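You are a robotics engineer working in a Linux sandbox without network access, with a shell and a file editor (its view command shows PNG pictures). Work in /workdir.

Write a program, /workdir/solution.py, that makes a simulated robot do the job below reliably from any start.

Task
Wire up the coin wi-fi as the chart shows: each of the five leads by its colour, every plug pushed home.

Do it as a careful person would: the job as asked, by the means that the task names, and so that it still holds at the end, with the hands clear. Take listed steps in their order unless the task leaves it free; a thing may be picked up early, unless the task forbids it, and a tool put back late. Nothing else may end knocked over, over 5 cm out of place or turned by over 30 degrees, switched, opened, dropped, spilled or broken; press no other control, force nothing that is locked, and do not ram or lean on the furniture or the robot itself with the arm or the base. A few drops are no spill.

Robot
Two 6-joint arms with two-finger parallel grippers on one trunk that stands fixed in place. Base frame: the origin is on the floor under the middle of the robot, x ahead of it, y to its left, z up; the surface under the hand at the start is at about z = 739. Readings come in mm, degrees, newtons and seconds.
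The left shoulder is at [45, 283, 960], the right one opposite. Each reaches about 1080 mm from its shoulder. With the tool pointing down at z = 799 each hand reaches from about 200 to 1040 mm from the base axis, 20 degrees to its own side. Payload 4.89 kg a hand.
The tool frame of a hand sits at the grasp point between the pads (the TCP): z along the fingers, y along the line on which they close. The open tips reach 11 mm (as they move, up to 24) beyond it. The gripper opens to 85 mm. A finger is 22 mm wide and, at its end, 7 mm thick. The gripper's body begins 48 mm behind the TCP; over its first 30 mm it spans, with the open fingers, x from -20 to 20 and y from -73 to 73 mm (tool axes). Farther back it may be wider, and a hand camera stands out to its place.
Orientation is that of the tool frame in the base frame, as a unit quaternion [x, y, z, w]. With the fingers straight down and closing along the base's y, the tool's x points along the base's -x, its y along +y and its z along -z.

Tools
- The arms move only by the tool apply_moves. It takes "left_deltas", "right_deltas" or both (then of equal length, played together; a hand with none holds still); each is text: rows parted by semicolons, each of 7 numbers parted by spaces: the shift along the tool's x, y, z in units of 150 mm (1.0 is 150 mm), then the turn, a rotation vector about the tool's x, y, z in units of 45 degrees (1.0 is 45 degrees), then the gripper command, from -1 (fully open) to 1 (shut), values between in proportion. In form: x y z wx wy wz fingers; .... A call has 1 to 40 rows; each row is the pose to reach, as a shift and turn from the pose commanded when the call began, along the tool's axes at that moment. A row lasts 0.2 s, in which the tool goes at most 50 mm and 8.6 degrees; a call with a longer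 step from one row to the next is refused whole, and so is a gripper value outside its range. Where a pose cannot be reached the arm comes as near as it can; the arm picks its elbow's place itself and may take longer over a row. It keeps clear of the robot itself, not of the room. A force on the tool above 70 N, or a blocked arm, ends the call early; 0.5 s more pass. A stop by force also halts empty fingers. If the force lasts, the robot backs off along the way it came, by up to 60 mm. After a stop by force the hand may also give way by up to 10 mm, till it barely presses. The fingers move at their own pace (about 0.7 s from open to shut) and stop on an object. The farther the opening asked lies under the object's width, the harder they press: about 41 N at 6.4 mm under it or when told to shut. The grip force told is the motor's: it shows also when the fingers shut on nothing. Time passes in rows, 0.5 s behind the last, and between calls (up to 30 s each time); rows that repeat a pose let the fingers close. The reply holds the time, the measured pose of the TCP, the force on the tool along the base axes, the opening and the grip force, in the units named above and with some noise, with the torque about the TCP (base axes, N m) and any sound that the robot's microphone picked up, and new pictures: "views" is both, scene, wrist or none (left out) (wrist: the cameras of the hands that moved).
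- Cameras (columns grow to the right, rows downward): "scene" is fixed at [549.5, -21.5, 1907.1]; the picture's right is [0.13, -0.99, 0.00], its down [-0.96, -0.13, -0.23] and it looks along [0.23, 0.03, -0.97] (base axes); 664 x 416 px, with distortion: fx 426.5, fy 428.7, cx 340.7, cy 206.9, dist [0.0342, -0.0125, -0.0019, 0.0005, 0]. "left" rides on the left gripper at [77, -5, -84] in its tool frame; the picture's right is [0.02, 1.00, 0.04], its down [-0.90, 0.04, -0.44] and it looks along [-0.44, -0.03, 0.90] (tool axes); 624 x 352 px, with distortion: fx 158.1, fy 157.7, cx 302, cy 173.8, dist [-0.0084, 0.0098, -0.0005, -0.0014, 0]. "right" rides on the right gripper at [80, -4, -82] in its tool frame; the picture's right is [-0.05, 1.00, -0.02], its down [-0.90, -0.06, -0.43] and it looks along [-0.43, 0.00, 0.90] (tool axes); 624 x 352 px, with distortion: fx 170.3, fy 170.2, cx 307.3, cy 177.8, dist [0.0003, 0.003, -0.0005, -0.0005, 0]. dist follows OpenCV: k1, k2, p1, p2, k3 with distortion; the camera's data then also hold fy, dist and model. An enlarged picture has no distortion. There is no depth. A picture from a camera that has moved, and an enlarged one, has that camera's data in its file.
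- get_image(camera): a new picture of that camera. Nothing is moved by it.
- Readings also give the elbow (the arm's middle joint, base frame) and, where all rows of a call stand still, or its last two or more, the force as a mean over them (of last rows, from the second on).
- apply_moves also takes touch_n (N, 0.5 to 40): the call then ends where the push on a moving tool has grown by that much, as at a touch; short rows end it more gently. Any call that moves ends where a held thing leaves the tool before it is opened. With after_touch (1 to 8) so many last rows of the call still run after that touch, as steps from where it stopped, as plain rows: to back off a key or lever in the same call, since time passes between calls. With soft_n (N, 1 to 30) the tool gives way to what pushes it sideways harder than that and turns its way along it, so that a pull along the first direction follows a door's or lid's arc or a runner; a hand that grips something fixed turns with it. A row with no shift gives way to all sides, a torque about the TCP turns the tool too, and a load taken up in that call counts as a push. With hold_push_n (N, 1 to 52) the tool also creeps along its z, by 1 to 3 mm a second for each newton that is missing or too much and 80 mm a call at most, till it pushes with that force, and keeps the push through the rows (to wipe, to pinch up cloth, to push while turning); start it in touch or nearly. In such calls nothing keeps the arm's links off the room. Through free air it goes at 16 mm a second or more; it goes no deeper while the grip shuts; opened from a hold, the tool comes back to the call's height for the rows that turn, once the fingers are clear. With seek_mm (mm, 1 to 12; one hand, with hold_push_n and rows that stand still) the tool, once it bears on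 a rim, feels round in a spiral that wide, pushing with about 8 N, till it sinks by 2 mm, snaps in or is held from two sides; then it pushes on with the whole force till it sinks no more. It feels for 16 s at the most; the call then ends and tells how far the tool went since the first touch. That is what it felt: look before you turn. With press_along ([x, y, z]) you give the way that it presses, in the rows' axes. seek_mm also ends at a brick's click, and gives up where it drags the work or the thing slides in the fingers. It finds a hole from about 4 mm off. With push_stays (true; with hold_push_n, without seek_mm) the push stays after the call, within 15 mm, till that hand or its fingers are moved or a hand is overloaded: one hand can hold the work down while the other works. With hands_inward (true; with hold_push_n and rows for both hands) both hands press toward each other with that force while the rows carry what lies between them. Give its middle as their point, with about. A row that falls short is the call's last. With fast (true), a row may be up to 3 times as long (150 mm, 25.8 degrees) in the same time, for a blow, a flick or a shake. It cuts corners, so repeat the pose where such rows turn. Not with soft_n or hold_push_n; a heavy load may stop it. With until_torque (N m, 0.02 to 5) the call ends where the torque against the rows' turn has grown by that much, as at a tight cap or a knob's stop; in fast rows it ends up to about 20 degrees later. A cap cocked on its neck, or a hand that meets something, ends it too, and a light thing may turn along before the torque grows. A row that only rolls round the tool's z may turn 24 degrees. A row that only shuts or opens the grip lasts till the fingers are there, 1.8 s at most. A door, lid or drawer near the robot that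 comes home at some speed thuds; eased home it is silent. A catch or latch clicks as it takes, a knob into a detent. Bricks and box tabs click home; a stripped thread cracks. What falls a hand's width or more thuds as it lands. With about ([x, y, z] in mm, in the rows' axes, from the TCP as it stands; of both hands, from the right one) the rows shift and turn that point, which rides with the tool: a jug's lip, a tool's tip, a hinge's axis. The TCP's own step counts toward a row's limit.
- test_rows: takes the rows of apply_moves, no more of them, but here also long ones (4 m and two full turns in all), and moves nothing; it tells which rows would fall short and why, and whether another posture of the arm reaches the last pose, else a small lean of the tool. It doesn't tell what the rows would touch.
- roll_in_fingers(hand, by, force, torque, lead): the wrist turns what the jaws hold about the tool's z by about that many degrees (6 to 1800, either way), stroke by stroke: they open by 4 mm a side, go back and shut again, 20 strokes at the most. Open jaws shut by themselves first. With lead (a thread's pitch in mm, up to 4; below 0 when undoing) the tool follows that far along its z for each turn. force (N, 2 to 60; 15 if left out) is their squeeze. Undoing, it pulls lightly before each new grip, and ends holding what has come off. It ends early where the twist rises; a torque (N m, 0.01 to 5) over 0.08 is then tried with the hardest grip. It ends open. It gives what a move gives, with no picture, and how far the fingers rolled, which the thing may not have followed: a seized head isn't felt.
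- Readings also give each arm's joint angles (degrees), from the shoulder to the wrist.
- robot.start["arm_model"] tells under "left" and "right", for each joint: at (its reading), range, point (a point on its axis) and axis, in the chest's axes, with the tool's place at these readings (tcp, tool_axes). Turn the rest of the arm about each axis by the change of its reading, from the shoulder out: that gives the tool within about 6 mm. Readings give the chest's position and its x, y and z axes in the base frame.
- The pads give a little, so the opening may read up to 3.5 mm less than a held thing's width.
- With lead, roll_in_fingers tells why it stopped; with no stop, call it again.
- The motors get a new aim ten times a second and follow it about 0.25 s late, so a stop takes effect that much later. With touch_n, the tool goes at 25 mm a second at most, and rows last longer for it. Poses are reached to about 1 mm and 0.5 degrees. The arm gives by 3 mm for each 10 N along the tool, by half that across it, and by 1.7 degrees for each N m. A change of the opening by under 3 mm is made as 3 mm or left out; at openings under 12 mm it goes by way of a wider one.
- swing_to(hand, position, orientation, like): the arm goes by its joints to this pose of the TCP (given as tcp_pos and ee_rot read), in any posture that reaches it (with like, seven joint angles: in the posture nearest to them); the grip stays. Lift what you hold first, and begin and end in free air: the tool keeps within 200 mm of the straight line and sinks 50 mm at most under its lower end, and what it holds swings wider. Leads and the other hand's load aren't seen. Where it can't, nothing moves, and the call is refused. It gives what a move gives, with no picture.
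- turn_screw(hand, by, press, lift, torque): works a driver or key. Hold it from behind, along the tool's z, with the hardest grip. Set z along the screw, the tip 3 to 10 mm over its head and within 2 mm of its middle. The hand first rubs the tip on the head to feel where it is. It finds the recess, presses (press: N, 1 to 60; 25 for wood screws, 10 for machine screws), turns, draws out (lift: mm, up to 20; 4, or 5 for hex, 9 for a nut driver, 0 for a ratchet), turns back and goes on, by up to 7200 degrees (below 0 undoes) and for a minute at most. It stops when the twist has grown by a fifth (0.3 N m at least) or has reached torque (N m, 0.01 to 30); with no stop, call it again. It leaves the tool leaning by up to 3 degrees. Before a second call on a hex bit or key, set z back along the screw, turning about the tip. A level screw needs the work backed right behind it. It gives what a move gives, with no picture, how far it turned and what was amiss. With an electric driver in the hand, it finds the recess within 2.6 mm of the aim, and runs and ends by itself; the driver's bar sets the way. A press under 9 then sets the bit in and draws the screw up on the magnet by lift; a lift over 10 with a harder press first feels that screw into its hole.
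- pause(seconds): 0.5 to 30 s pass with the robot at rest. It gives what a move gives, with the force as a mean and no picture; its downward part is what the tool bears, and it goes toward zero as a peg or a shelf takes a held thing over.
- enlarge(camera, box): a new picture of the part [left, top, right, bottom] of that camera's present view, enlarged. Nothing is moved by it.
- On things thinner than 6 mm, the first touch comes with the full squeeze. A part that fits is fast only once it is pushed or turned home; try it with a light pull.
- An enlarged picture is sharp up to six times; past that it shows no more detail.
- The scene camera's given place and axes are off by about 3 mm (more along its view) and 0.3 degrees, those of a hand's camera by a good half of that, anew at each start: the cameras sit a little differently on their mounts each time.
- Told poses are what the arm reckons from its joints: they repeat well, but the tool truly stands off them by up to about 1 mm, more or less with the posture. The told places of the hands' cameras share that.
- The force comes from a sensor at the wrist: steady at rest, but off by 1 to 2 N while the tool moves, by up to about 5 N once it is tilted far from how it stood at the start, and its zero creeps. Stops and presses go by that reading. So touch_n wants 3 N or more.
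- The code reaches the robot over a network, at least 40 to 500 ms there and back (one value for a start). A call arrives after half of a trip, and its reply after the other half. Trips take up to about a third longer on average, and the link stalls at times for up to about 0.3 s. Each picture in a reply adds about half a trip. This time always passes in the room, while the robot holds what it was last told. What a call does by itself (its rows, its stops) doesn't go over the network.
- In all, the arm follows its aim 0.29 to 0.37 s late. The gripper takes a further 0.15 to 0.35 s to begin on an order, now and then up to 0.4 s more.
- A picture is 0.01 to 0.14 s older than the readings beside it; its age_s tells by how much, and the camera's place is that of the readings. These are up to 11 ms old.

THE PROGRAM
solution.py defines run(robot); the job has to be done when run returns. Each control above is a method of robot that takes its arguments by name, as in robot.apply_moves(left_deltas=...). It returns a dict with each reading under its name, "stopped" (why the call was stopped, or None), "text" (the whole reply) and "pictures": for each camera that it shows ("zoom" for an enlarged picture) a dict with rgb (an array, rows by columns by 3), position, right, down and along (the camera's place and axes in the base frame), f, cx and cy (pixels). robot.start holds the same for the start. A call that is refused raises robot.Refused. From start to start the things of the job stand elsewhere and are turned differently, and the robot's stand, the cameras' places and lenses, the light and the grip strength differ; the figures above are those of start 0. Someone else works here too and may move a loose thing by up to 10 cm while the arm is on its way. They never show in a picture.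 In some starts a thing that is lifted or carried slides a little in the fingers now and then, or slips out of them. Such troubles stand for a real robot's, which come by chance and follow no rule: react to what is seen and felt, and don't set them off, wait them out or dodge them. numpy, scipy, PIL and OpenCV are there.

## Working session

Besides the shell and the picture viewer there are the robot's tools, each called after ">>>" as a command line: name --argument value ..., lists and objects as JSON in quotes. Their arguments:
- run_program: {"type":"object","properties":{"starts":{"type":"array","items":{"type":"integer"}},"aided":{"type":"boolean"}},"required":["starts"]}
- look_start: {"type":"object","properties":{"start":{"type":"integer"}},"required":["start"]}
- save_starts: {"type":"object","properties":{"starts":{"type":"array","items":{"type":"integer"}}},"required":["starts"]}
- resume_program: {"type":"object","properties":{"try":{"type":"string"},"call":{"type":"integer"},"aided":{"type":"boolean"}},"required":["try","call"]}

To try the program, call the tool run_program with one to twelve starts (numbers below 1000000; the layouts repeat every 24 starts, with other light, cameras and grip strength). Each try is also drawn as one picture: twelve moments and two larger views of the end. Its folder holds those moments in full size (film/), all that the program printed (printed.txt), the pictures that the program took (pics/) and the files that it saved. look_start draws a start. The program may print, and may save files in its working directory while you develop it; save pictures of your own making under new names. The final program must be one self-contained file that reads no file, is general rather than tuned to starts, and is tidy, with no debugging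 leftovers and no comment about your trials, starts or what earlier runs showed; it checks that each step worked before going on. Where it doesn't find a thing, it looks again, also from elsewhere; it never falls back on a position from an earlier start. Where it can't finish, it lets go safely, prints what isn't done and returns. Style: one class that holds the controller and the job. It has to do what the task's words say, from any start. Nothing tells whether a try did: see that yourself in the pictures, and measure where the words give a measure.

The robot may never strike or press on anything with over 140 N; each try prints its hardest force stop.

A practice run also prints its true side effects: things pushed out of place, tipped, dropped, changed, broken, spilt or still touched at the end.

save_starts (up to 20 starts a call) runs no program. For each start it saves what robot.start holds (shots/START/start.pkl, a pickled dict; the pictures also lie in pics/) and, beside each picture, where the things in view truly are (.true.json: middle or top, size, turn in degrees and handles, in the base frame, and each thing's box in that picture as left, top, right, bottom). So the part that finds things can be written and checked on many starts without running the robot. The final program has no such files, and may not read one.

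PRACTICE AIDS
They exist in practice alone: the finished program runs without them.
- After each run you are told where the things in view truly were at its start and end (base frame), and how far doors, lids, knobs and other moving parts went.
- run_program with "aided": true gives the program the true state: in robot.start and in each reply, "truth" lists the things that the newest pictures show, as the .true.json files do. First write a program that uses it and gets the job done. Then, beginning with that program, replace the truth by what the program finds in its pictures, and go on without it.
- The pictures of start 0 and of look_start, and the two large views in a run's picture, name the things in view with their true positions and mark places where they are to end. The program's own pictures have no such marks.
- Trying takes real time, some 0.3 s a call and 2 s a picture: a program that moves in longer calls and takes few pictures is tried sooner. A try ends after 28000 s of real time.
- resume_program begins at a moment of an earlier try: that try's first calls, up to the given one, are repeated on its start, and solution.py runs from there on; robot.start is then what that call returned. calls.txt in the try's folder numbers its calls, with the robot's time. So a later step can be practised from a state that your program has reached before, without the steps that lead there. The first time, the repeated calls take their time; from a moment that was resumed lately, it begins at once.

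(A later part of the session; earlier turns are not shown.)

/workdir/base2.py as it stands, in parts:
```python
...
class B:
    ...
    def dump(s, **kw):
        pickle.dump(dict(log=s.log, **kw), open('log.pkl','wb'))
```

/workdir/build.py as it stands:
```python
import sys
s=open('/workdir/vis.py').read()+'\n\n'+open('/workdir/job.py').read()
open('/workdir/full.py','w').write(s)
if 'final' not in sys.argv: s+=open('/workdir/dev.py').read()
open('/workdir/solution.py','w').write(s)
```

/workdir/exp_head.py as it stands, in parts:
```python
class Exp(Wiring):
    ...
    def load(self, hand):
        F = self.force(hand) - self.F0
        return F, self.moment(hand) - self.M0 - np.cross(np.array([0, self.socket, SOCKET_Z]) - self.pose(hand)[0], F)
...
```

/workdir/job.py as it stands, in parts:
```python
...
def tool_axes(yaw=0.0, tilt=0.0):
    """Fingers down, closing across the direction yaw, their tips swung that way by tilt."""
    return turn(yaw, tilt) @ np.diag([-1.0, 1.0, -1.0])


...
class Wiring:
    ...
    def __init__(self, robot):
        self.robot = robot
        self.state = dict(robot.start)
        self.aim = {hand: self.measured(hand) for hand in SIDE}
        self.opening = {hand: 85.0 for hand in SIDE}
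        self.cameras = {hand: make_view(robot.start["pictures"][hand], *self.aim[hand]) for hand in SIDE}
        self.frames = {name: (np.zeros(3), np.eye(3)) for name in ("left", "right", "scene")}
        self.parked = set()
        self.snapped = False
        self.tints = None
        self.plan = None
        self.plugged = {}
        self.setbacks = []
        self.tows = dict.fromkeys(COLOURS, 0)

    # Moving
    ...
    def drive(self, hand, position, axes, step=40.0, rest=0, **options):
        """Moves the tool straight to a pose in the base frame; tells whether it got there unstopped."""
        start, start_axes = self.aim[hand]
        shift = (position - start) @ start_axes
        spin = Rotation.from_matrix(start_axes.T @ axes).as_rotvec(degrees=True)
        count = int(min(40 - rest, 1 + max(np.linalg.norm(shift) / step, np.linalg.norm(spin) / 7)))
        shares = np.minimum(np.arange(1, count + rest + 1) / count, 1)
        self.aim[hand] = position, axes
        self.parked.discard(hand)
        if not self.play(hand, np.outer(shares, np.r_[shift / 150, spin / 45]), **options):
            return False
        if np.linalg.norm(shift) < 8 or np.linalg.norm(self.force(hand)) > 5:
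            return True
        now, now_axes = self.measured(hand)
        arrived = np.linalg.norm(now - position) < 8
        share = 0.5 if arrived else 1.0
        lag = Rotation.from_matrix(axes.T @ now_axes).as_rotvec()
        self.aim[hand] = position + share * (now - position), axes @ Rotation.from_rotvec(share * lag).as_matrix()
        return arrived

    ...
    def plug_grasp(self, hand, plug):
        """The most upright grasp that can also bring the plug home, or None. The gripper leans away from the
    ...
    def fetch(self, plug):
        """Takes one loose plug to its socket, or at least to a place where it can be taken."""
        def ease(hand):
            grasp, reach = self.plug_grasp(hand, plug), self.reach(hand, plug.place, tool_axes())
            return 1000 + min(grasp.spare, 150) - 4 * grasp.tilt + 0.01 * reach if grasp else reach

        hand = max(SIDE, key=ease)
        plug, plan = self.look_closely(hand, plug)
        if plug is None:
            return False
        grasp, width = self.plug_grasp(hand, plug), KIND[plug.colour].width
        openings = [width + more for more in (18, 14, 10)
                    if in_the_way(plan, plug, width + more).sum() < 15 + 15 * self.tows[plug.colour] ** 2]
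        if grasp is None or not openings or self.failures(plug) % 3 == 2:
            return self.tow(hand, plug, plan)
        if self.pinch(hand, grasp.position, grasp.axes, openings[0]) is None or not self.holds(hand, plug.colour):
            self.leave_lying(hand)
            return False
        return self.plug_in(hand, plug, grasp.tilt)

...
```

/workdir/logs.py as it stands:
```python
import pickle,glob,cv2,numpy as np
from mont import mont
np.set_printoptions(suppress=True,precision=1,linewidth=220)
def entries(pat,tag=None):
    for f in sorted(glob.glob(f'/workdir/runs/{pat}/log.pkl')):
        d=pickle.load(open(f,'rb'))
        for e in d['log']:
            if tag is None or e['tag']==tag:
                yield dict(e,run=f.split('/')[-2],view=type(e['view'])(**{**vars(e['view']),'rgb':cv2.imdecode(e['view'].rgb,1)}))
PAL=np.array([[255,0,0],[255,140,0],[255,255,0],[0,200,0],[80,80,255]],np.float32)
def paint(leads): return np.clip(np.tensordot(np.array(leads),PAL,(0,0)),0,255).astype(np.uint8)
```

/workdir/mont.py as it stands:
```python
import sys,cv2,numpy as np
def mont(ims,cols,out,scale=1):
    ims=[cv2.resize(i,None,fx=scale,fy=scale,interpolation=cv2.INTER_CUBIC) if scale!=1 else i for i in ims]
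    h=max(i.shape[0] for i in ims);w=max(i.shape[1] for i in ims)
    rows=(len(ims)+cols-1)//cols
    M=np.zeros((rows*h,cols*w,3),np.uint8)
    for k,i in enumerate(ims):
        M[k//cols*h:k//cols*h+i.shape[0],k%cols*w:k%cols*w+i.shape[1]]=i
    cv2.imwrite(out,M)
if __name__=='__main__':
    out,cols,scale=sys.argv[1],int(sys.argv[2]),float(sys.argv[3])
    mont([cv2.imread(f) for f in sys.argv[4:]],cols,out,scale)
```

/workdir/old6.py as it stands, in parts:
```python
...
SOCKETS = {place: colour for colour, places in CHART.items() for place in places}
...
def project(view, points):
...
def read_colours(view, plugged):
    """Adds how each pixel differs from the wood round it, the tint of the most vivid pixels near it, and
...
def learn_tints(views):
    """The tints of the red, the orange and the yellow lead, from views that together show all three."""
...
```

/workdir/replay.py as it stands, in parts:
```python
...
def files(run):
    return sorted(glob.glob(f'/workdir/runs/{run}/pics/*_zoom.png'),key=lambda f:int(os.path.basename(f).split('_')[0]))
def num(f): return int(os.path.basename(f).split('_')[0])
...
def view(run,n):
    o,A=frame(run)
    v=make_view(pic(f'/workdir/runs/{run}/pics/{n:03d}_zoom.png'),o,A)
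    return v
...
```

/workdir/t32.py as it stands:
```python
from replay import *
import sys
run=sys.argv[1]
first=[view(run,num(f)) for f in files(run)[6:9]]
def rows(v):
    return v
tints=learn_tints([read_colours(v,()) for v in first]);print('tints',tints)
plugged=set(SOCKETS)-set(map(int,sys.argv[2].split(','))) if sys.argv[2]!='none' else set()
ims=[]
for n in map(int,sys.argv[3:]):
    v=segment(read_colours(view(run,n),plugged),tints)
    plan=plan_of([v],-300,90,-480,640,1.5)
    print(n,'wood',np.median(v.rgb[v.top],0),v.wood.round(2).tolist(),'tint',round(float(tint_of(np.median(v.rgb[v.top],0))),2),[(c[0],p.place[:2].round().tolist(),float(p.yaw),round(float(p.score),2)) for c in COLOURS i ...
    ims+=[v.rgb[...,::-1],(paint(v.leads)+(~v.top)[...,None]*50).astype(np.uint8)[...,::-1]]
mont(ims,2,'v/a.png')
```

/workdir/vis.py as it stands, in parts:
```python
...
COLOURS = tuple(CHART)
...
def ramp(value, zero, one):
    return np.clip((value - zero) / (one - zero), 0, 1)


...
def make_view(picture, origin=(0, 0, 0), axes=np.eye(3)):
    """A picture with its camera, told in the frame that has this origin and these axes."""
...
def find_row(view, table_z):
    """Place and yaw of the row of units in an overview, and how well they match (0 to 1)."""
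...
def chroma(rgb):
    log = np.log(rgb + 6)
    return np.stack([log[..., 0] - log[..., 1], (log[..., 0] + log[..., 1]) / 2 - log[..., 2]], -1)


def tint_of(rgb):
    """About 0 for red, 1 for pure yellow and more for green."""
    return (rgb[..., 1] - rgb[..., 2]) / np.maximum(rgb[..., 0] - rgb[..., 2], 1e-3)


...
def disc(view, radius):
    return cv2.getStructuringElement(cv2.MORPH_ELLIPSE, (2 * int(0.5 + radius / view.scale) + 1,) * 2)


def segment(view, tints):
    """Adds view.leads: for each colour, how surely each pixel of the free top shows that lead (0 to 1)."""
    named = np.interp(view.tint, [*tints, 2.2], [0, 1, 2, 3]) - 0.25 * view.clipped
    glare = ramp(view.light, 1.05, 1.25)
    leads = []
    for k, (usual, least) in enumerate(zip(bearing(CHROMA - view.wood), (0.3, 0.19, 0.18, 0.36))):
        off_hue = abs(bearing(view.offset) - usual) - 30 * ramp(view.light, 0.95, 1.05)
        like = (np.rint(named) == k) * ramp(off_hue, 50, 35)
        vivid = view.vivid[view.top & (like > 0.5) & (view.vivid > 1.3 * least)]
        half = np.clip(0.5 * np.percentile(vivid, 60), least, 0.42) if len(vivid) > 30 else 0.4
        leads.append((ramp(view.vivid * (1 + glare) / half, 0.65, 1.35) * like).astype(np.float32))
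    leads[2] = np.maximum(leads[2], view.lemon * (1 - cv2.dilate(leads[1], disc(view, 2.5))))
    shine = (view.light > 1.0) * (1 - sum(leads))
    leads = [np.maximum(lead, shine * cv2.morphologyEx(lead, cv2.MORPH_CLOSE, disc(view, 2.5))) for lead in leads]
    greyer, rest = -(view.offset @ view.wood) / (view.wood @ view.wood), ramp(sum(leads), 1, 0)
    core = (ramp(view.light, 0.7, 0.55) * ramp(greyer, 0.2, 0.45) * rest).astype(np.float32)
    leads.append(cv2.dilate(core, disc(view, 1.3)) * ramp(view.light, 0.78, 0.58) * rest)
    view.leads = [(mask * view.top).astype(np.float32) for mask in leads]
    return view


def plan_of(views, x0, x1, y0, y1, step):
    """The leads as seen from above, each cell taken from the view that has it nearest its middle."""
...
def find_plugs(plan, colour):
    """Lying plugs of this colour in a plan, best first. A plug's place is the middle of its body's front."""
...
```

View /workdir/v/a.png

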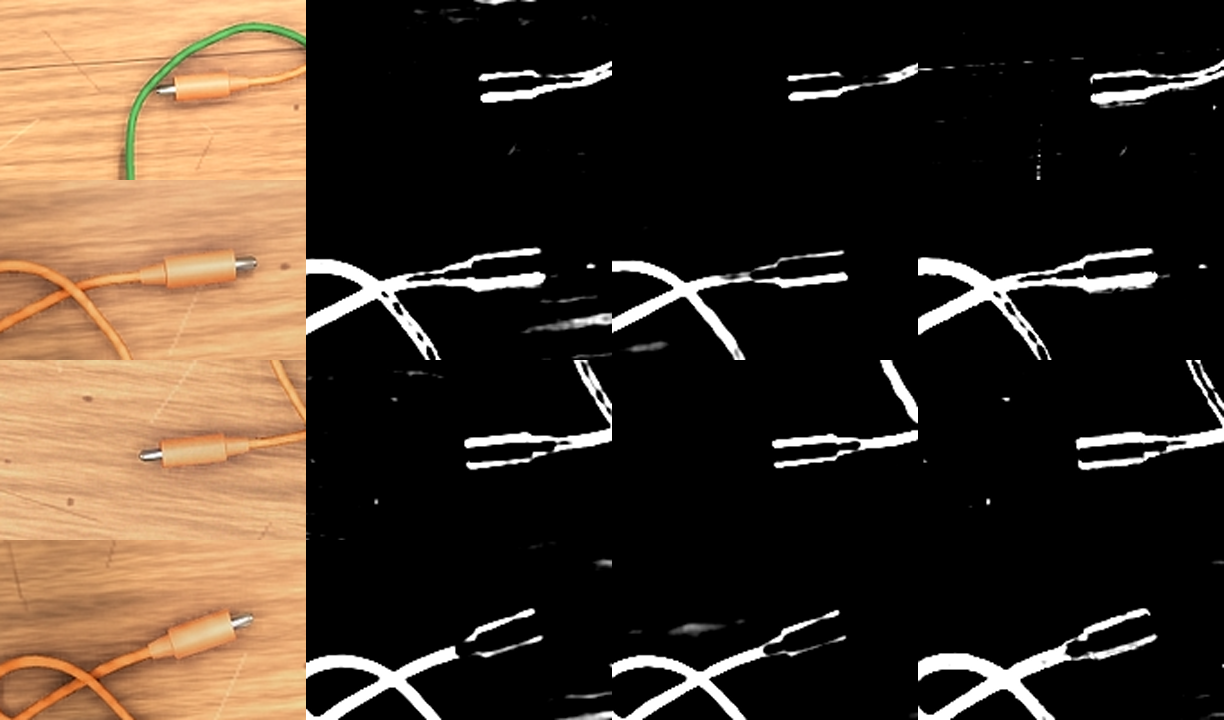

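```bash
cd /workdir && export OMP_NUM_THREADS=1; python - <<'EOF'
s=open('vis.py').read()
s=s.replace('''def segment(view, tints):''','''def pale_orange(view, others):
    """Orange plastic in a sheen: two flanks that are hardly warmer than the wood, with a light streak between."""
    warmth = view.offset @ [0.5, 0.85]
    grain = np.median(np.append(abs(warmth[view.top]), 0.02))
    flanks = (ramp(warmth / np.clip(grain, 0.014, None), 3, 5) * ramp(view.light, 0.88, 0.98)
              * (1 - cv2.dilate(np.minimum(others, 1), disc(view, 3))) * view.top).astype(np.float32)
    streak = cv2.morphologyEx(flanks, cv2.MORPH_CLOSE, disc(view, 6)) * ramp(view.light, 1.0, 1.03)
    return cv2.morphologyEx(np.maximum(flanks, streak), cv2.MORPH_OPEN, disc(view, 1.6))


def segment(view, tints):''')
s=s.replace('''    greyer, rest = -(view''','''    leads[1] = np.maximum(leads[1], pale_orange(view, sum(leads) - leads[1]))
    greyer, rest = -(view''')
open('vis.py','w').write(s)
EOF
python build.py final; python t32.py 030_start2021 125 531 565 678 789 547 557 599 609 666 709 719 740 771 781 810 837 847 | sed 's/wood.*tint [0-9.]*//' | cut -c1-120; python t32.py 030_start2021 125 531 789 847 >/dev/null
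```

```text
tints [0.  0.4 0.6]
531  [('o', [-142.0, -149.0], -90.0, 0.76)]
565  [('o', [-142.0, -151.0], -90.0, 0.97), ('o', [-32.0, -138.0], -45.0, 0.43), ('o', [-76.0, -60.0], 105.0, 0.39), ('o
678  [('o', [-70.0, -111.0], -37.5, 0.43), ('o', [-124.0, -69.0], 142.5, 0.36), ('o', [-214.0, -108.0], -135.0, 0.32), (
789  [('o', [-224.0, -40.0], 105.0, 0.72), ('o', [-96.0, -91.0], -22.5, 0.37), ('o', [-207.0, -99.0], -150.0, 0.34), ('o
547  [('o', [-132.0, -151.0], -90.0, 0.91)]
557  [('o', [-142.0, -149.0], -90.0, 0.99), ('o', [-64.0, -74.0], 112.5, 0.48), ('o', [-14.0, -139.0], -37.5, 0.46), ('o
599  [('o', [-194.0, -25.0], 90.0, 0.41)]
609  [('o', [-12.0, -136.0], -22.5, 0.43), ('o', [-194.0, -78.0], 67.5, 0.42), ('o', [-185.0, -138.0], -75.0, 0.35), ('o
666  [('o', [-70.0, -111.0], -37.5, 0.4), ('o', [-185.0, -138.0], -75.0, 0.29), ('o', [-206.0, -74.0], 112.5, 0.28)]
709  [('o', [-211.0, -28.0], 105.0, 0.27)]
719  [('o', [-14.0, -136.0], -22.5, 0.46), ('o', [-118.0, -71.0], 142.5, 0.39), ('o', [-199.0, -82.0], 75.0, 0.38), ('o'
740  [('o', [-77.0, -105.0], -37.5, 0.44), ('o', [-131.0, -63.0], 142.5, 0.34), ('o', [-184.0, -135.0], -67.5, 0.32), ('
771  [('o', [-215.0, -37.0], 105.0, 0.27)]
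781  [('o', [-14.0, -137.0], -22.5, 0.47), ('o', [-221.0, -57.0], 112.5, 0.41), ('o', [-214.0, -122.0], -127.5, 0.39), (
810  [('o', [-224.0, -40.0], 105.0, 0.84), ('o', [-96.0, -91.0], -22.5, 0.41), ('o', [-214.0, -115.0], -135.0, 0.35), ('
837  [('o', [-176.0, -147.0], -67.5, 0.25)]
847  [('o', [-12.0, -139.0], -22.5, 0.46), ('o', [-200.0, -93.0], 75.0, 0.4), ('o', [-217.0, -55.0], 105.0, 0.39), ('o',
```

View /workdir/v/a.png

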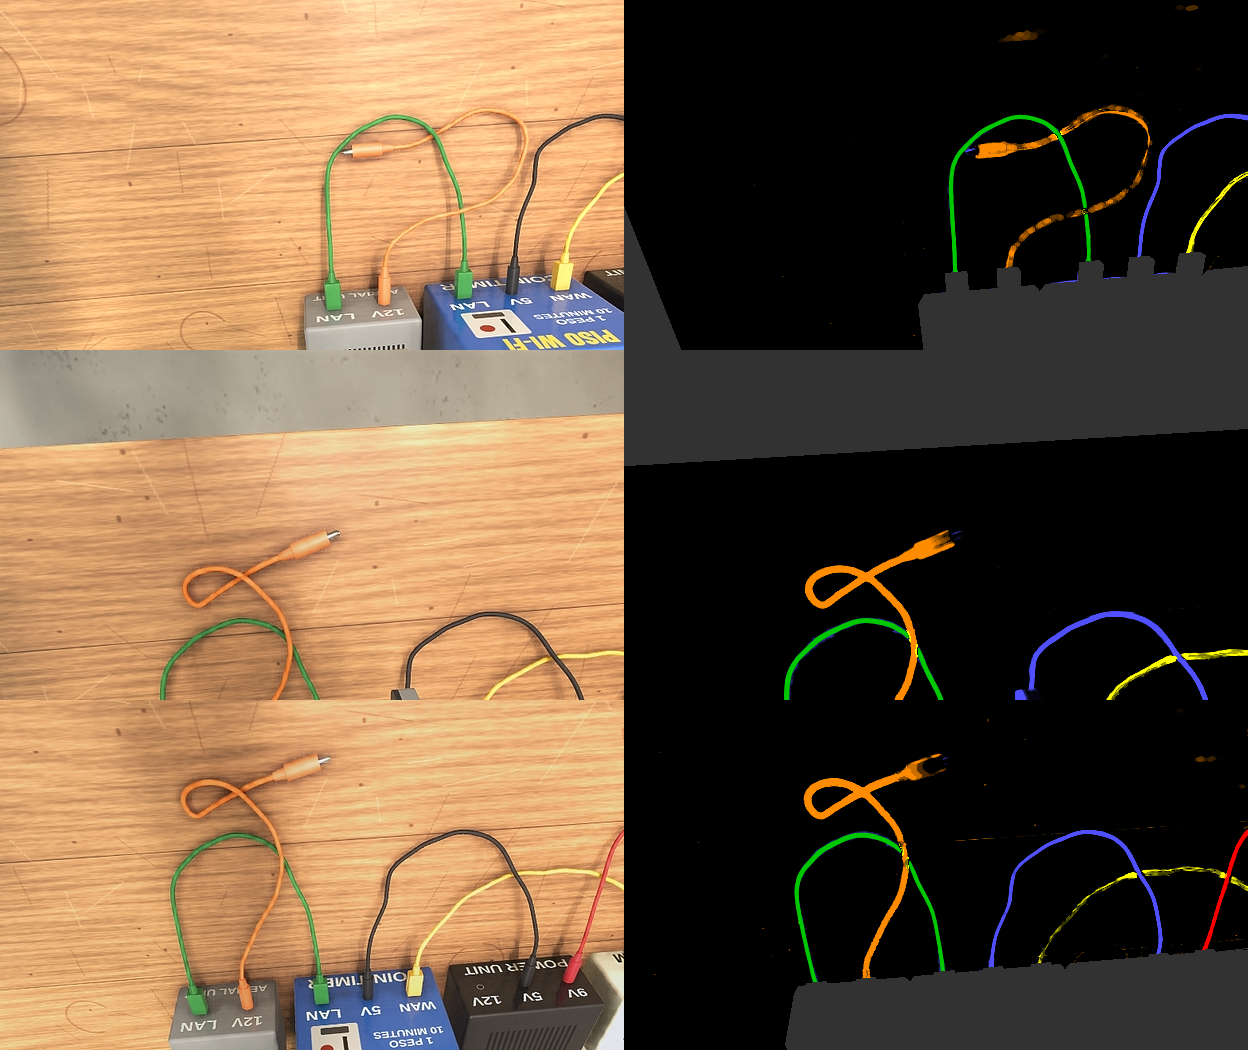

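```bash
cd /workdir && export OMP_NUM_THREADS=1; cat > t37.py <<'EOF'
from replay import *
import old6
run='030_start2021';ims=[]
tints=learn_tints([read_colours(view(run,num(f)),()) for f in files(run)[6:9]])
for n,p in ((678,(-212,-45)),(609,(-200,-45)),(837,(-212,-50)),(847,(-220,-55)),(740,(-215,-48))):
    v=old6.segment(read_colours(view(run,n),set(SOCKETS)-{125}),tints)
    cx,cy=project(v,[*p,6]).astype(int)
    warmth=v.offset@[0.5,0.85];grain=np.median(abs(warmth[v.top]));print(n,round(grain,3),round(v.scale,2));print(' ',(warmth[cy-12:cy+13,cx]*100).round().astype(int));print(' ',(v.light[cy-12:cy+13,cx]*100).round().astype(int))
    cr=lambda a:a[cy-30:cy+30,cx-50:cx+50]
    g=lambda a:np.repeat(np.clip(a*255,0,255).astype(np.uint8)[...,None],3,2)
    ims+=[cr(v.rgb[...,::-1]),cr(g(ramp(warmth/grain,3,5))),cr(g(ramp(v.light,0.8,1.2))),cr(g(pale_orange(v,sum(v.leads[:4])-v.leads[1])))]
mont(ims,4,'v/a.png',2.6)
EOF
python t37.py
```

```text
678 0.016 0.77
  [  2   1   0   2   2   1   1   3   3   1   1   0   0   1   3   6  12  17  14   6  -2  -8 -15 -21 -24]
  [ 95  97 100  99  99 100  99  93  91  93  94  93  88  82  79  81  88  94  99 101 101 100 101 101 102]
609 0.024 1.0
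  [  6  15  21  18   6  -4 -12 -20 -26 -31 -33 -31 -27 -19 -10  -2   5   9  10  10   3   3   4   2   1]
  [ 86  91  97 101 104 104 103 103 104 105 105 105 104 103 102 102 102 101  95  89  93  94  94  96  98]
837 0.019 0.81
  [  3   8  18  30  33  24  14   3  -6 -12 -15 -14 -10  -5   2   8  13  18  16   6   2   1   2   1   0]
  [ 77  79  86  93  98 100 100 100 102 103 102 101 100 100 101 101 100  94  85  85  85  85  85  87  90]
847 0.024 1.0
  [  0   0   0   1   2   1   3  13  24  29  24  13   2  -7 -14 -20 -25 -27 -28 -25 -19 -10  -1   7  12]
  [ 95  94  92  89  85  83  82  82  90  98 103 105 105 106 106 106 107 107 108 107 107 106 105 105 105]
740 0.016 0.78
  [  1   4  12  19  20  15   8   1  -4 -10 -15 -18 -18 -15  -9   0   9  18  27  34  33  26  18   7   2]
  [ 84  83  84  90  97 100 100 100 100 100 101 101 101 101 101 100 100 100  99  98  93  84  74  75  79]
```

View /workdir/v/a.png

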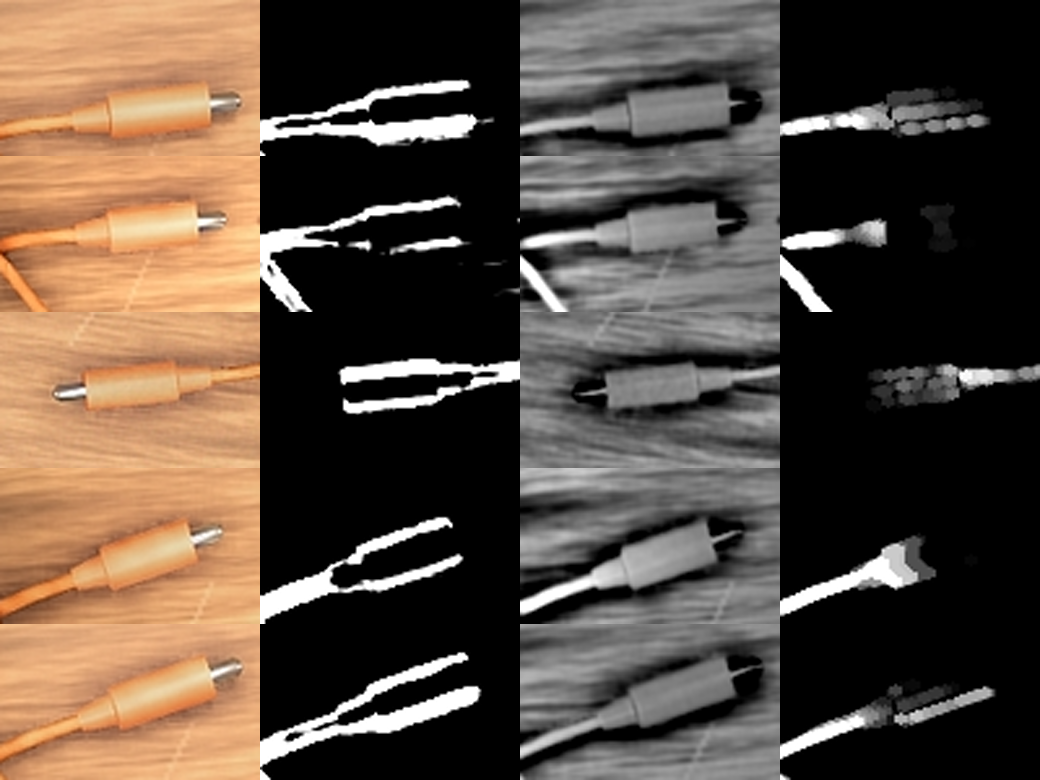

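```bash
cd /workdir && export OMP_NUM_THREADS=1; python - <<'EOF'
s=open('vis.py').read()
a=s.index('def pale_orange(');b=s.index('def segment(view, tints):')
s=s[:a]+'''def pale_orange(view, others):
    """Orange plastic in a sheen: two flanks that are hardly warmer than the wood, with a pale streak between."""
    warmth = view.offset @ np.float32([0.5, 0.85])
    warmth /= np.clip(np.median(np.append(abs(warmth[view.top]), 1)), 0.014, None)
    lit = (ramp(view.light, 0.86, 0.94) * view.top).astype(np.float32)
    flanks = ramp(warmth, 2.5, 4) * lit * (1 - cv2.dilate(np.minimum(others, 1), disc(view, 3)))
    streak = ramp(warmth, -2, -3.5) * lit * cv2.morphologyEx(flanks, cv2.MORPH_CLOSE, disc(view, 8))
    body = cv2.morphologyEx(np.maximum(flanks, streak), cv2.MORPH_CLOSE, disc(view, 2.5))
    return np.minimum(body * lit, cv2.dilate(cv2.erode(streak, disc(view, 1)), disc(view, 9)))


'''+s[b:]
open('vis.py','w').write(s)
EOF
python build.py final; python t32.py 030_start2021 125 531 565 678 789 547 557 599 609 666 709 719 740 771 781 810 837 847 584 586 694 696 822 824| sed 's/wood.*tint [0-9.]*//' | cut -c1-80; python t32.py 030_start2021 125 678 837 847 >/dev/null
```

```text
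tints [0.  0.4 0.6]
531  [('o', [-142.0, -151.0], -90.0, 0.85), ('o', [-244.0, 21.0], -105.0, 0.27)]
565  [('o', [-142.0, -149.0], -90.0, 0.89), ('o', [-30.0, -138.0], -45.0, 0.4), 
678  [('o', [-202.0, -25.0], 90.0, 0.87), ('o', [-70.0, -111.0], -37.5, 0.39), (
789  [('o', [-224.0, -39.0], 105.0, 0.85), ('o', [-96.0, -91.0], -22.5, 0.33), (
547  [('o', [-132.0, -151.0], -90.0, 0.92)]
557  [('o', [-142.0, -148.0], -90.0, 0.91), ('o', [-194.0, 221.0], 90.0, 0.6), (
599  [('o', [-194.0, -23.0], 90.0, 0.9)]
609  [('o', [-202.0, -26.0], 90.0, 0.86), ('o', [-194.0, -78.0], 67.5, 0.41), ('
666  [('o', [-202.0, -22.0], 90.0, 0.82), ('o', [-67.0, -112.0], -37.5, 0.37), (
709  [('o', [-211.0, -27.0], 105.0, 0.82)]
719  [('o', [-220.0, -28.0], 105.0, 0.91), ('o', [-12.0, -137.0], -22.5, 0.42), 
740  [('o', [-221.0, -25.0], 105.0, 0.89), ('o', [-77.0, -105.0], -37.5, 0.37), 
771  [('o', [-218.0, -36.0], 112.5, 0.75)]
781  [('o', [-224.0, -39.0], 105.0, 0.87), ('o', [-14.0, -137.0], -22.5, 0.44), 
810  [('o', [-226.0, -37.0], 105.0, 0.85), ('o', [-96.0, -91.0], -22.5, 0.37), (
837  [('o', [-214.0, -36.0], 105.0, 0.89)]
847  [('o', [-221.0, -39.0], 105.0, 0.95), ('o', [-200.0, -93.0], 75.0, 0.41), (
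584  [('o', [-202.0, -25.0], 90.0, 0.87)]
586  []
694  [('o', [-221.0, -25.0], 105.0, 0.89)]
696  []
822  [('o', [-223.0, -36.0], 105.0, 0.92)]
824  [('o', [-221.0, -34.0], 105.0, 0.3), ('o', [-28.0, -153.0], -30.0, 0.28)]
```

View /workdir/v/a.png

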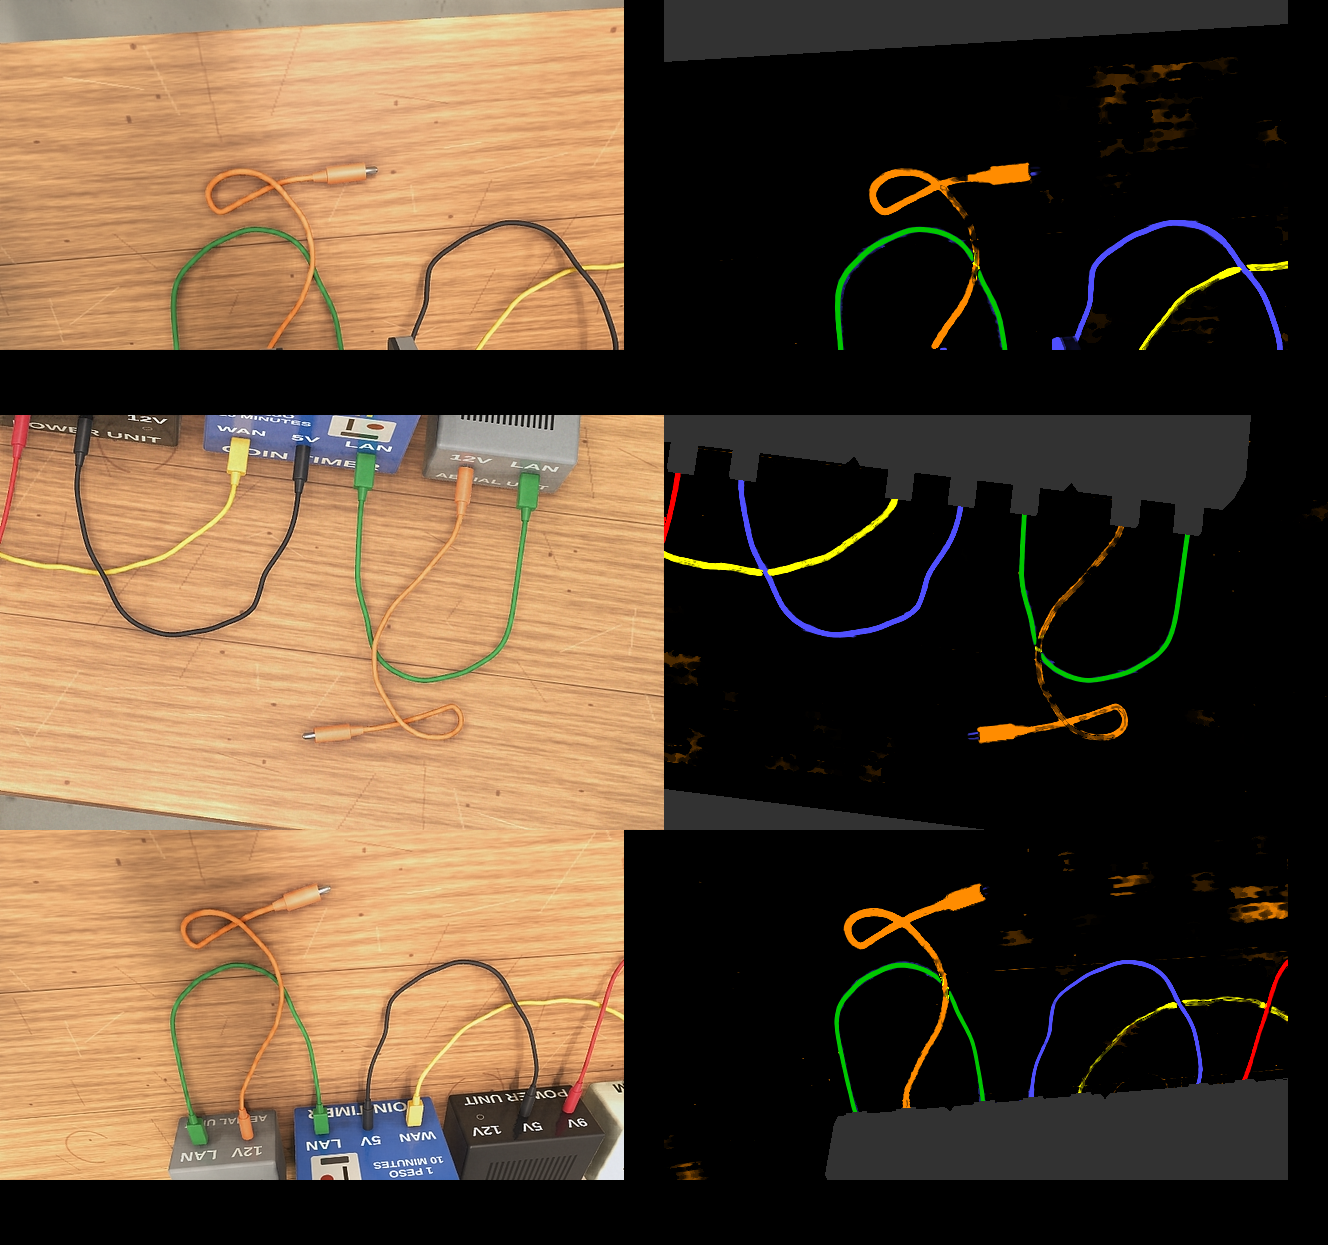

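```bash
cd /workdir && export OMP_NUM_THREADS=1; python - <<'EOF'
s=open('vis.py').read()
a=s.index('def pale_orange(');b=s.index('def segment(view, tints):')
s=s[:a]+'''def pale_orange(view, orange, others):
    """Orange plastic in a sheen, near what shows as orange already: two flanks that are hardly warmer than the
    wood's grain, with a pale streak between them."""
    warmth = view.offset @ np.float32([0.5, 0.85])
    grain = max(np.median(np.append(abs(warmth[view.top]), 1)), 0.014)
    lit = ramp(view.light, 0.86, 0.94) * view.top
    flanks = ramp(warmth, 2.5 * grain, 4 * grain) * lit * ramp(cv2.dilate(others, disc(view, 3)), 1, 0)
    streak = ramp(warmth, -2 * grain, -3.5 * grain) * lit * closed(view, flanks, 8)
    near = ramp(cv2.blur(orange, (int(60 / view.scale),) * 2), 0.005, 0.02)
    core = cv2.erode(streak * near * ramp(warmth, -0.06, -0.1), disc(view, 1))
    return np.minimum(closed(view, np.maximum(flanks, streak), 2.5) * lit, cv2.dilate(core, disc(view, 9)))


'''+s[b:]
s=s.replace('''def pale_orange(''','''def closed(view, mask, radius):
    return cv2.morphologyEx(mask.astype(np.float32), cv2.MORPH_CLOSE, disc(view, radius))


def pale_orange(''')
s=s.replace("shine * cv2.morphologyEx(lead, cv2.MORPH_CLOSE, disc(view, 2.5))","shine * closed(view, lead, 2.5)")
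s=s.replace("pale_orange(view, sum(leads) - leads[1])","pale_orange(view, leads[1], sum(leads) - leads[1])")
open('vis.py','w').write(s)
EOF
python build.py final; python t32.py 030_start2021 125 531 565 678 789 547 557 599 609 666 709 719 740 771 781 810 837 847 584 586 694 696 822 824| sed 's/wood.*tint [0-9.]*//; s/\.0,/,/g' | cut -c1-75
cat > t38.py <<'EOF'
from logs import *
import full as N, old6 as O, sys, time, copy
part=int(sys.argv[1]);out=[];T=[0,0]
for i,e in enumerate(entries('0[12]*')):
    if e['tag'] not in('survey','look_closely') or e['tints'] is None or i%4!=2*part: continue
    v=N.read_colours(e['view'],e['plugged'])
    t=time.process_time();a=O.segment(copy.copy(v),e['tints']);t1=time.process_time();b=N.segment(copy.copy(v),e['tints']);T[0]+=t1-t;T[1]+=time.process_time()-t1
    add=float((b.leads[1]-a.leads[1]).sum()*v.scale**2)
    r=dict(run=e['run'],call=e['call'],add=add)
    if add>15:
        r['o'],r['n']=[[(p.place[:2].round().tolist(),float(p.yaw),round(float(p.score),2)) for p in N.find_plugs(N.plan_of([x],-300,90,-480,640,1.5),'orange') if p.score>0.45] for x in (a,b)]
        d=cv2.blur(b.leads[1]-a.leads[1],(25,25));cy,cx=np.unravel_index(d.argmax(),d.shape);cy=np.clip(cy,40,d.shape[0]-40);cx=np.clip(cx,50,d.shape[1]-50)
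        r['im']=np.concatenate([x[cy-40:cy+40,cx-50:cx+50,::-1] for x in (v.rgb,paint(a.leads),paint(b.leads))],1)
    out.append(r)
pickle.dump(out,open(f'/tmp/o{part}.pkl','wb'));print(len(out),np.array(T)/len(out)*1000)
EOF
(timeout 550 python t38.py 0 & timeout 550 python t38.py 1; wait)
```

```text
tints [0.  0.4 0.6]
531  [('o', [-142, -151.0], -90, 0.75)]
565  [('o', [-142, -149.0], -90, 0.89), ('o', [-30, -138.0], -45, 0.4), ('o
678  [('o', [-202, -25.0], 90, 0.8), ('o', [-70, -111.0], -37.5, 0.39), ('o
789  [('o', [-224, -39.0], 105, 0.84), ('o', [-96, -91.0], -22.5, 0.33), ('
547  [('o', [-132, -151.0], -90, 0.91)]
557  [('o', [-142, -148.0], -90, 0.91), ('o', [-14, -139.0], -37.5, 0.4), (
599  [('o', [-194, -23.0], 90, 0.8)]
609  [('o', [-202, -26.0], 90, 0.85), ('o', [-194, -78.0], 67.5, 0.41), ('o
666  [('o', [-202, -22.0], 90, 0.83), ('o', [-67, -112.0], -37.5, 0.37), ('
709  [('o', [-211, -25.0], 105, 0.79)]
719  [('o', [-220, -28.0], 105, 0.9), ('o', [-12, -137.0], -22.5, 0.42), ('
740  [('o', [-221, -25.0], 105, 0.82), ('o', [-77, -105.0], -37.5, 0.37), (
771  [('o', [-218, -36.0], 112.5, 0.75)]
781  [('o', [-224, -39.0], 105, 0.85), ('o', [-14, -137.0], -22.5, 0.44), (
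810  [('o', [-227, -38.0], 112.5, 0.76), ('o', [-96, -91.0], -22.5, 0.37), 
837  [('o', [-214, -36.0], 105, 0.79)]
847  [('o', [-221, -39.0], 105, 0.95), ('o', [-200, -93.0], 75, 0.41), ('o'
584  [('o', [-202, -25.0], 90, 0.87)]
586  []
694  [('o', [-220, -27.0], 105, 0.85)]
696  []
822  [('o', [-223, -36.0], 105, 0.91)]
824  [('o', [-221, -34.0], 105, 0.29), ('o', [-28, -153.0], -30, 0.28)]Traceback (most recent call last):
Traceback (most recent call last):
  File "/workdir/t38.py", line 5, in <module>
    if e['tag'] not in('survey','look_closely') or e['tints'] is None or i%4!=2*part: continue
                                                   ~^^^^^^^^^
  File "/workdir/t38.py", line 5, in <module>
    if e['tag'] not in('survey','look_closely') or e['tints'] is None or i%4!=2*part: continue
                                                   ~^^^^^^^^^
KeyError: 'tints'
KeyError: 'tints'
```

```bash
cd /workdir && cat > t39.py <<'EOF'
from logs import *
R=sorted(sum([pickle.load(open(f'/tmp/o{k}.pkl','rb')) for k in (0,1)],[]),key=lambda r:-r['add'])
print(len(R),[sum(r['add']>t for r in R) for t in (15,50,100,200,400)])
seen={};ims=[]
for r in R:
    if 'im' not in r or seen.get(r['run'],0)>=2: continue
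    seen[r['run']]=seen.get(r['run'],0)+1
    if len(ims)<32: ims.append(r['im']);print(r['run'],r['call'],round(r['add']),[x[2] for x in r['o']],[x[2] for x in r['n']])
mont(ims,4,'v/a.png')
EOF
python t39.py
```

```text
Traceback (most recent call last):
  File "/workdir/t39.py", line 2, in <module>
    R=sorted(sum([pickle.load(open(f'/tmp/o{k}.pkl','rb')) for k in (0,1)],[]),key=lambda r:-r['add'])
                              ~~~~^^^^^^^^^^^^^^^^^^^^^^^
FileNotFoundError: [Errno 2] No such file or directory: '/tmp/o0.pkl'
```

View /workdir/v/a.png

```text
read_image /workdir/v/a.png failed: ret.returncode=1, ret.stderr=b'convert: the picture is 1328x9545 pixels; each side may be at most 4096\n'
```

```bash
cd /workdir && export OMP_NUM_THREADS=1; sed -i "s/e\['tints'\] is None/e.get('tints') is None/" t38.py && (timeout 550 python t38.py 0 & timeout 550 python t38.py 1; wait); python t39.py
```

```text
1488 [14.4 30.5]
1483 [14.4 30.5]
2971 [182, 70, 20, 7, 0]
028_start200 119 351 [0.96, 0.95, 0.56] [0.96, 0.95, 0.58]
029_start208 235 351 [0.96, 0.94] [0.96, 0.94, 0.46]
029_start208 218 319 [0.95, 0.93] [0.95, 0.93, 0.45]
013_start26 272 253 [0.52] [0.96, 0.52]
015_start43 315 160 [] []
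014_start24 126 139 [0.58, 0.52] [0.72, 0.52]
027_start1039 60 135 [0.99, 0.97] [0.99, 0.96, 0.55]
017_start1018 361 127 [] []
029_start210 429 126 [0.58] [0.86]
027_start1037 189 122 [0.66] [0.66]
011_start32 299 120 [] []
011_start34 146 119 [] []
013_start37 221 116 [0.95, 0.87] [0.95, 0.87]
016_start51 141 114 [0.99, 0.5] [0.99, 0.7]
016_start51 29 113 [1.0, 0.98] [0.98, 0.96]
028_start205 92 102 [0.96, 0.94] [0.96, 0.94]
029_start216 75 102 [0.97] [0.96]
013_start33 216 99 [0.54] [0.54, 0.54]
028_start203 628 91 [] [0.58]
017_start1018 118 90 [0.99] [0.99]
011_start34 125 87 [] []
014_start41 307 85 [] []
024_start65 1404 83 [0.49, 0.47] [0.63, 0.49, 0.47]
014_start47 278 79 [] []
028_start205 52 78 [0.96, 0.88] [0.96, 0.86]
027_start1039 126 77 [0.98, 0.84] [0.91, 0.84]
029_start216 188 76 [1.0, 0.99] [1.0, 0.99]
028_start200 113 75 [0.99, 0.97] [0.99, 0.97, 0.46]
012_start33 215 74 [0.54] [0.54, 0.5]
024_start64 170 74 [0.78, 0.76] [0.79, 0.78]
029_start209 342 72 [0.48, 0.47] [0.53, 0.47]
029_start218 390 71 [0.84, 0.55] [0.89, 0.55]
```

View /workdir/v/a.png

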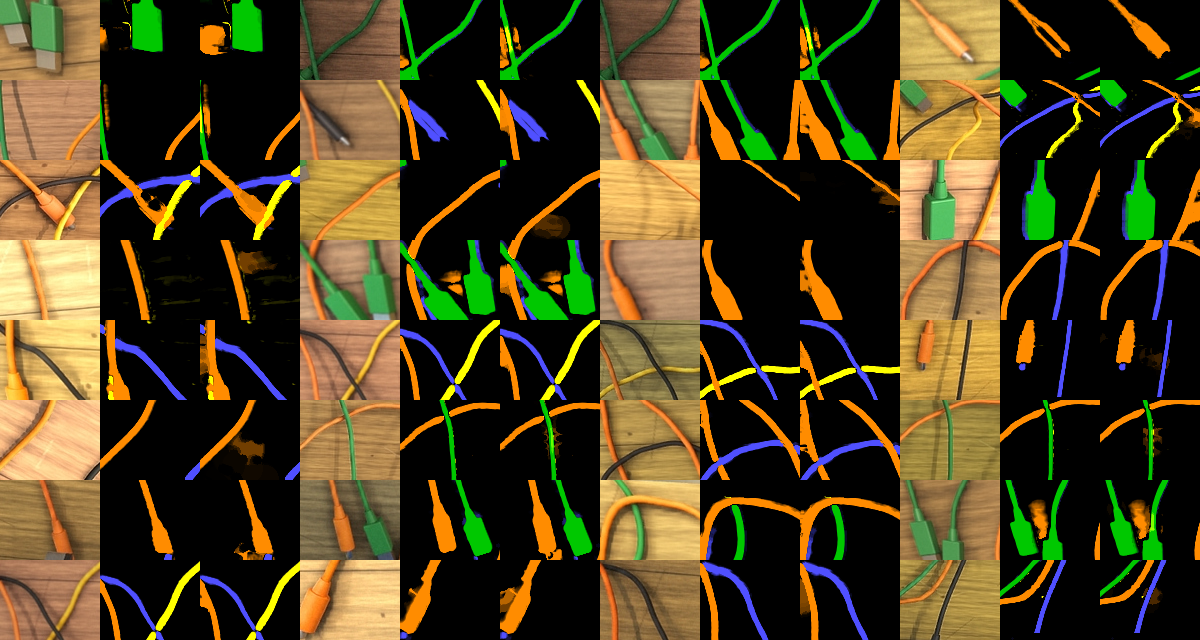

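```bash
cd /workdir && export OMP_NUM_THREADS=1; python - <<'EOF'
s=open('vis.py').read()
s=s.replace("cv2.MORPH_CLOSE, disc(view, radius))","cv2.MORPH_CLOSE, disc(view, radius), borderValue=0)")
s=s.replace('''    lit = ramp(view.light, 0.86, 0.94) * view.top
    flanks = ramp(warmth, 2.5 * grain, 4 * grain) * lit * ramp(cv2.dilate(others, disc(view, 3)), 1, 0)
''','''    lit = ramp(view.light, 0.86, 0.94) * ramp(cv2.dilate(others, disc(view, 3)), 1, 0) * view.top
    flanks = ramp(warmth, 2.5 * grain, 4 * grain) * lit
''')
open('vis.py','w').write(s)
s=open('job.py').read()
s=s.replace('''        self.setbacks = []
''','''        self.setbacks = []
        self.missed = []
''')
s=s.replace('''                return True
        if self.state[hand + "_grip_width"] > 1.5:''','''                return True
            self.missed.append((hand, plug.socket))
        if self.state[hand + "_grip_width"] > 1.5:''')
s=s.replace('''        """Takes one loose plug to its socket, or at least to a place where it can be taken."""
        def ease(hand):
            grasp, reach = self.plug_grasp(hand, plug), self.reach(hand, plug.place, tool_axes())
            return 1000 + min(grasp.spare, 150) - 4 * grasp.tilt + 0.01 * reach if grasp else reach
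''','''        """Takes one loose plug to its socket, or at least to a place where it can be taken. A hand that keeps
        missing a socket leaves it to the other."""
        def ease(hand):
            grasp, reach = self.plug_grasp(hand, plug), self.reach(hand, plug.place, tool_axes())
            if grasp is None:
                return False, reach
            misses = self.missed.count((hand, plug.socket))
            return True, min(grasp.spare, 150) - 4 * grasp.tilt + 0.01 * reach - 45 * misses
''')
open('job.py','w').write(s)
EOF
python build.py; diff job.py job_v6.py | grep -c '^[<>]'; python t32.py 030_start2021 125 531 565 678 789 547 557 599 609 666 709 719 740 771 781 810 837 847 584 694 822 | sed 's/wood.*tint [0-9.]*//' | cut -d')' -f1 | awk '{printf "%s:%s ",$1,$NF}'; echo;  (timeout 500 python t38.py 0 & timeout 500 python t38.py 1; wait); python t39.py | head -12
cat > t40.py <<'EOF'
from replay import *
rows=[]
for d in sorted(glob.glob('shots/[23]???')):
    S=pickle.load(open(d+'/start.pkl','rb'));n=int(d[6:])
    pose,score=find_row(make_view(S['pictures']['scene']),740.)
    W=[];C={c:[] for c in COLOURS}
    for cam in ('scene','left','right'):
        v=make_view(S['pictures'][cam]);T=json.load(open(f'{d}/pics/000_{cam}.true.json'))['things']
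        for t in T:
            if 'plug' not in t['name']: continue
            x,y=project(v,t['centre']).round().astype(int)
            if not(12<x<v.rgb.shape[1]-12 and 12<y<v.rgb.shape[0]-12): continue
            w=np.median(v.rgb[y-12:y+13,x-12:x+13].reshape(-1,3),0)
            if w[0]>w[2]+15 and w[0]>60: W.append(w)
    w=np.median(W,0);rows.append((n,score,*w,tint_of(w),*chroma(w)))
R=np.array(rows)
def show(name,key,k=7): print(name,[(int(r[0]),round(float(x),2)) for r,x in zip(R[np.argsort(key)[:k]],np.sort(key))])
show('row score',R[:,1]);show('bright',-R[:,2],10);show('dark',R[:,2]);show('tint lo',R[:,5]);show('tint hi',-R[:,5]);show('sat hi',-R[:,7]);show('sat lo',R[:,7]);show('red hi',-R[:,6]);show('bright orange',-(R[:,2]-300*abs(R[:,5]-0.45)),10)
print(R[:3].round(2).tolist())
EOF
python t40.py
```

```text
36
tints:0.6] 531:0.75 565:0.89 678:0.8 789:0.84 547:0.91 557:0.91 599:0.8 609:0.85 666:0.82 709:0.79 719:0.9 740:0.82 771:0.75 781:0.85 810:0.76 837:0.79 847:0.95 584:0.87 694:0.85 822:0.91 
1488 [15.8 32.9]
1483 [16.1 33.4]
2971 [61, 12, 4, 2, 0]
028_start200 119 277 [0.96, 0.95, 0.56] [0.96, 0.95, 0.56]
013_start26 272 252 [0.52] [0.96, 0.52]
029_start210 429 126 [0.58] [0.86]
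013_start37 221 107 [0.95, 0.87] [0.95, 0.87]
027_start1037 189 94 [0.66] [0.66]
017_start1018 118 90 [0.99] [0.99]
011_start32 299 86 [] []
011_start34 125 74 [] []
017_start1018 209 72 [0.99] [0.99]
028_start202 415 61 [0.86, 0.55] [0.87, 0.66]
014_start47 315 58 [] []
row score [(3016, 0.71), (3073, 0.76), (3041, 0.78), (3037, 0.78), (3075, 0.78), (3028, 0.79), (3048, 0.8)]
bright [(3012, -222.0), (3039, -220.0), (3000, -213.0), (3015, -208.5), (3101, -206.0), (3051, -205.5), (3111, -204.5), (3069, -202.5), (3053, -201.0), (3005, -200.5)]
dark [(3092, 111.5), (3020, 121.5), (3115, 123.0), (3041, 126.0), (3078, 126.5), (3027, 128.0), (3044, 129.0)]
tint lo [(3052, 0.28), (3051, 0.29), (3077, 0.31), (3059, 0.32), (3045, 0.32), (3000, 0.33), (3060, 0.33)]
tint hi [(3042, -0.81), (3084, -0.79), (3011, -0.78), (3025, -0.77), (3036, -0.77), (3098, -0.77), (3062, -0.77)]
sat hi [(3006, -1.1), (3025, -1.09), (3057, -1.01), (3030, -0.92), (3069, -0.89), (3058, -0.88), (3047, -0.88)]
sat lo [(3112, 0.28), (3074, 0.3), (3054, 0.32), (3060, 0.33), (3027, 0.35), (3041, 0.36), (3105, 0.36)]
red hi [(3052, -0.47), (3031, -0.43), (3111, -0.43), (3051, -0.42), (3000, -0.41), (3077, -0.41), (3072, -0.38)]
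bright orange [(3012, -207.0), (3101, -205.04), (2016, -196.81), (3039, -191.96), (3015, -191.53), (3034, -188.33), (2021, -184.92), (3022, -179.92), (3072, -179.67), (3111, -179.07)]
[[2016.0, 0.83, 199.0, 145.5, 103.0, 0.44, 0.3, 0.48], [2021.0, 0.93, 195.0, 132.0, 73.0, 0.48, 0.38, 0.75], [2024.0, 0.85, 168.0, 136.5, 73.0, 0.67, 0.2, 0.69]]
```

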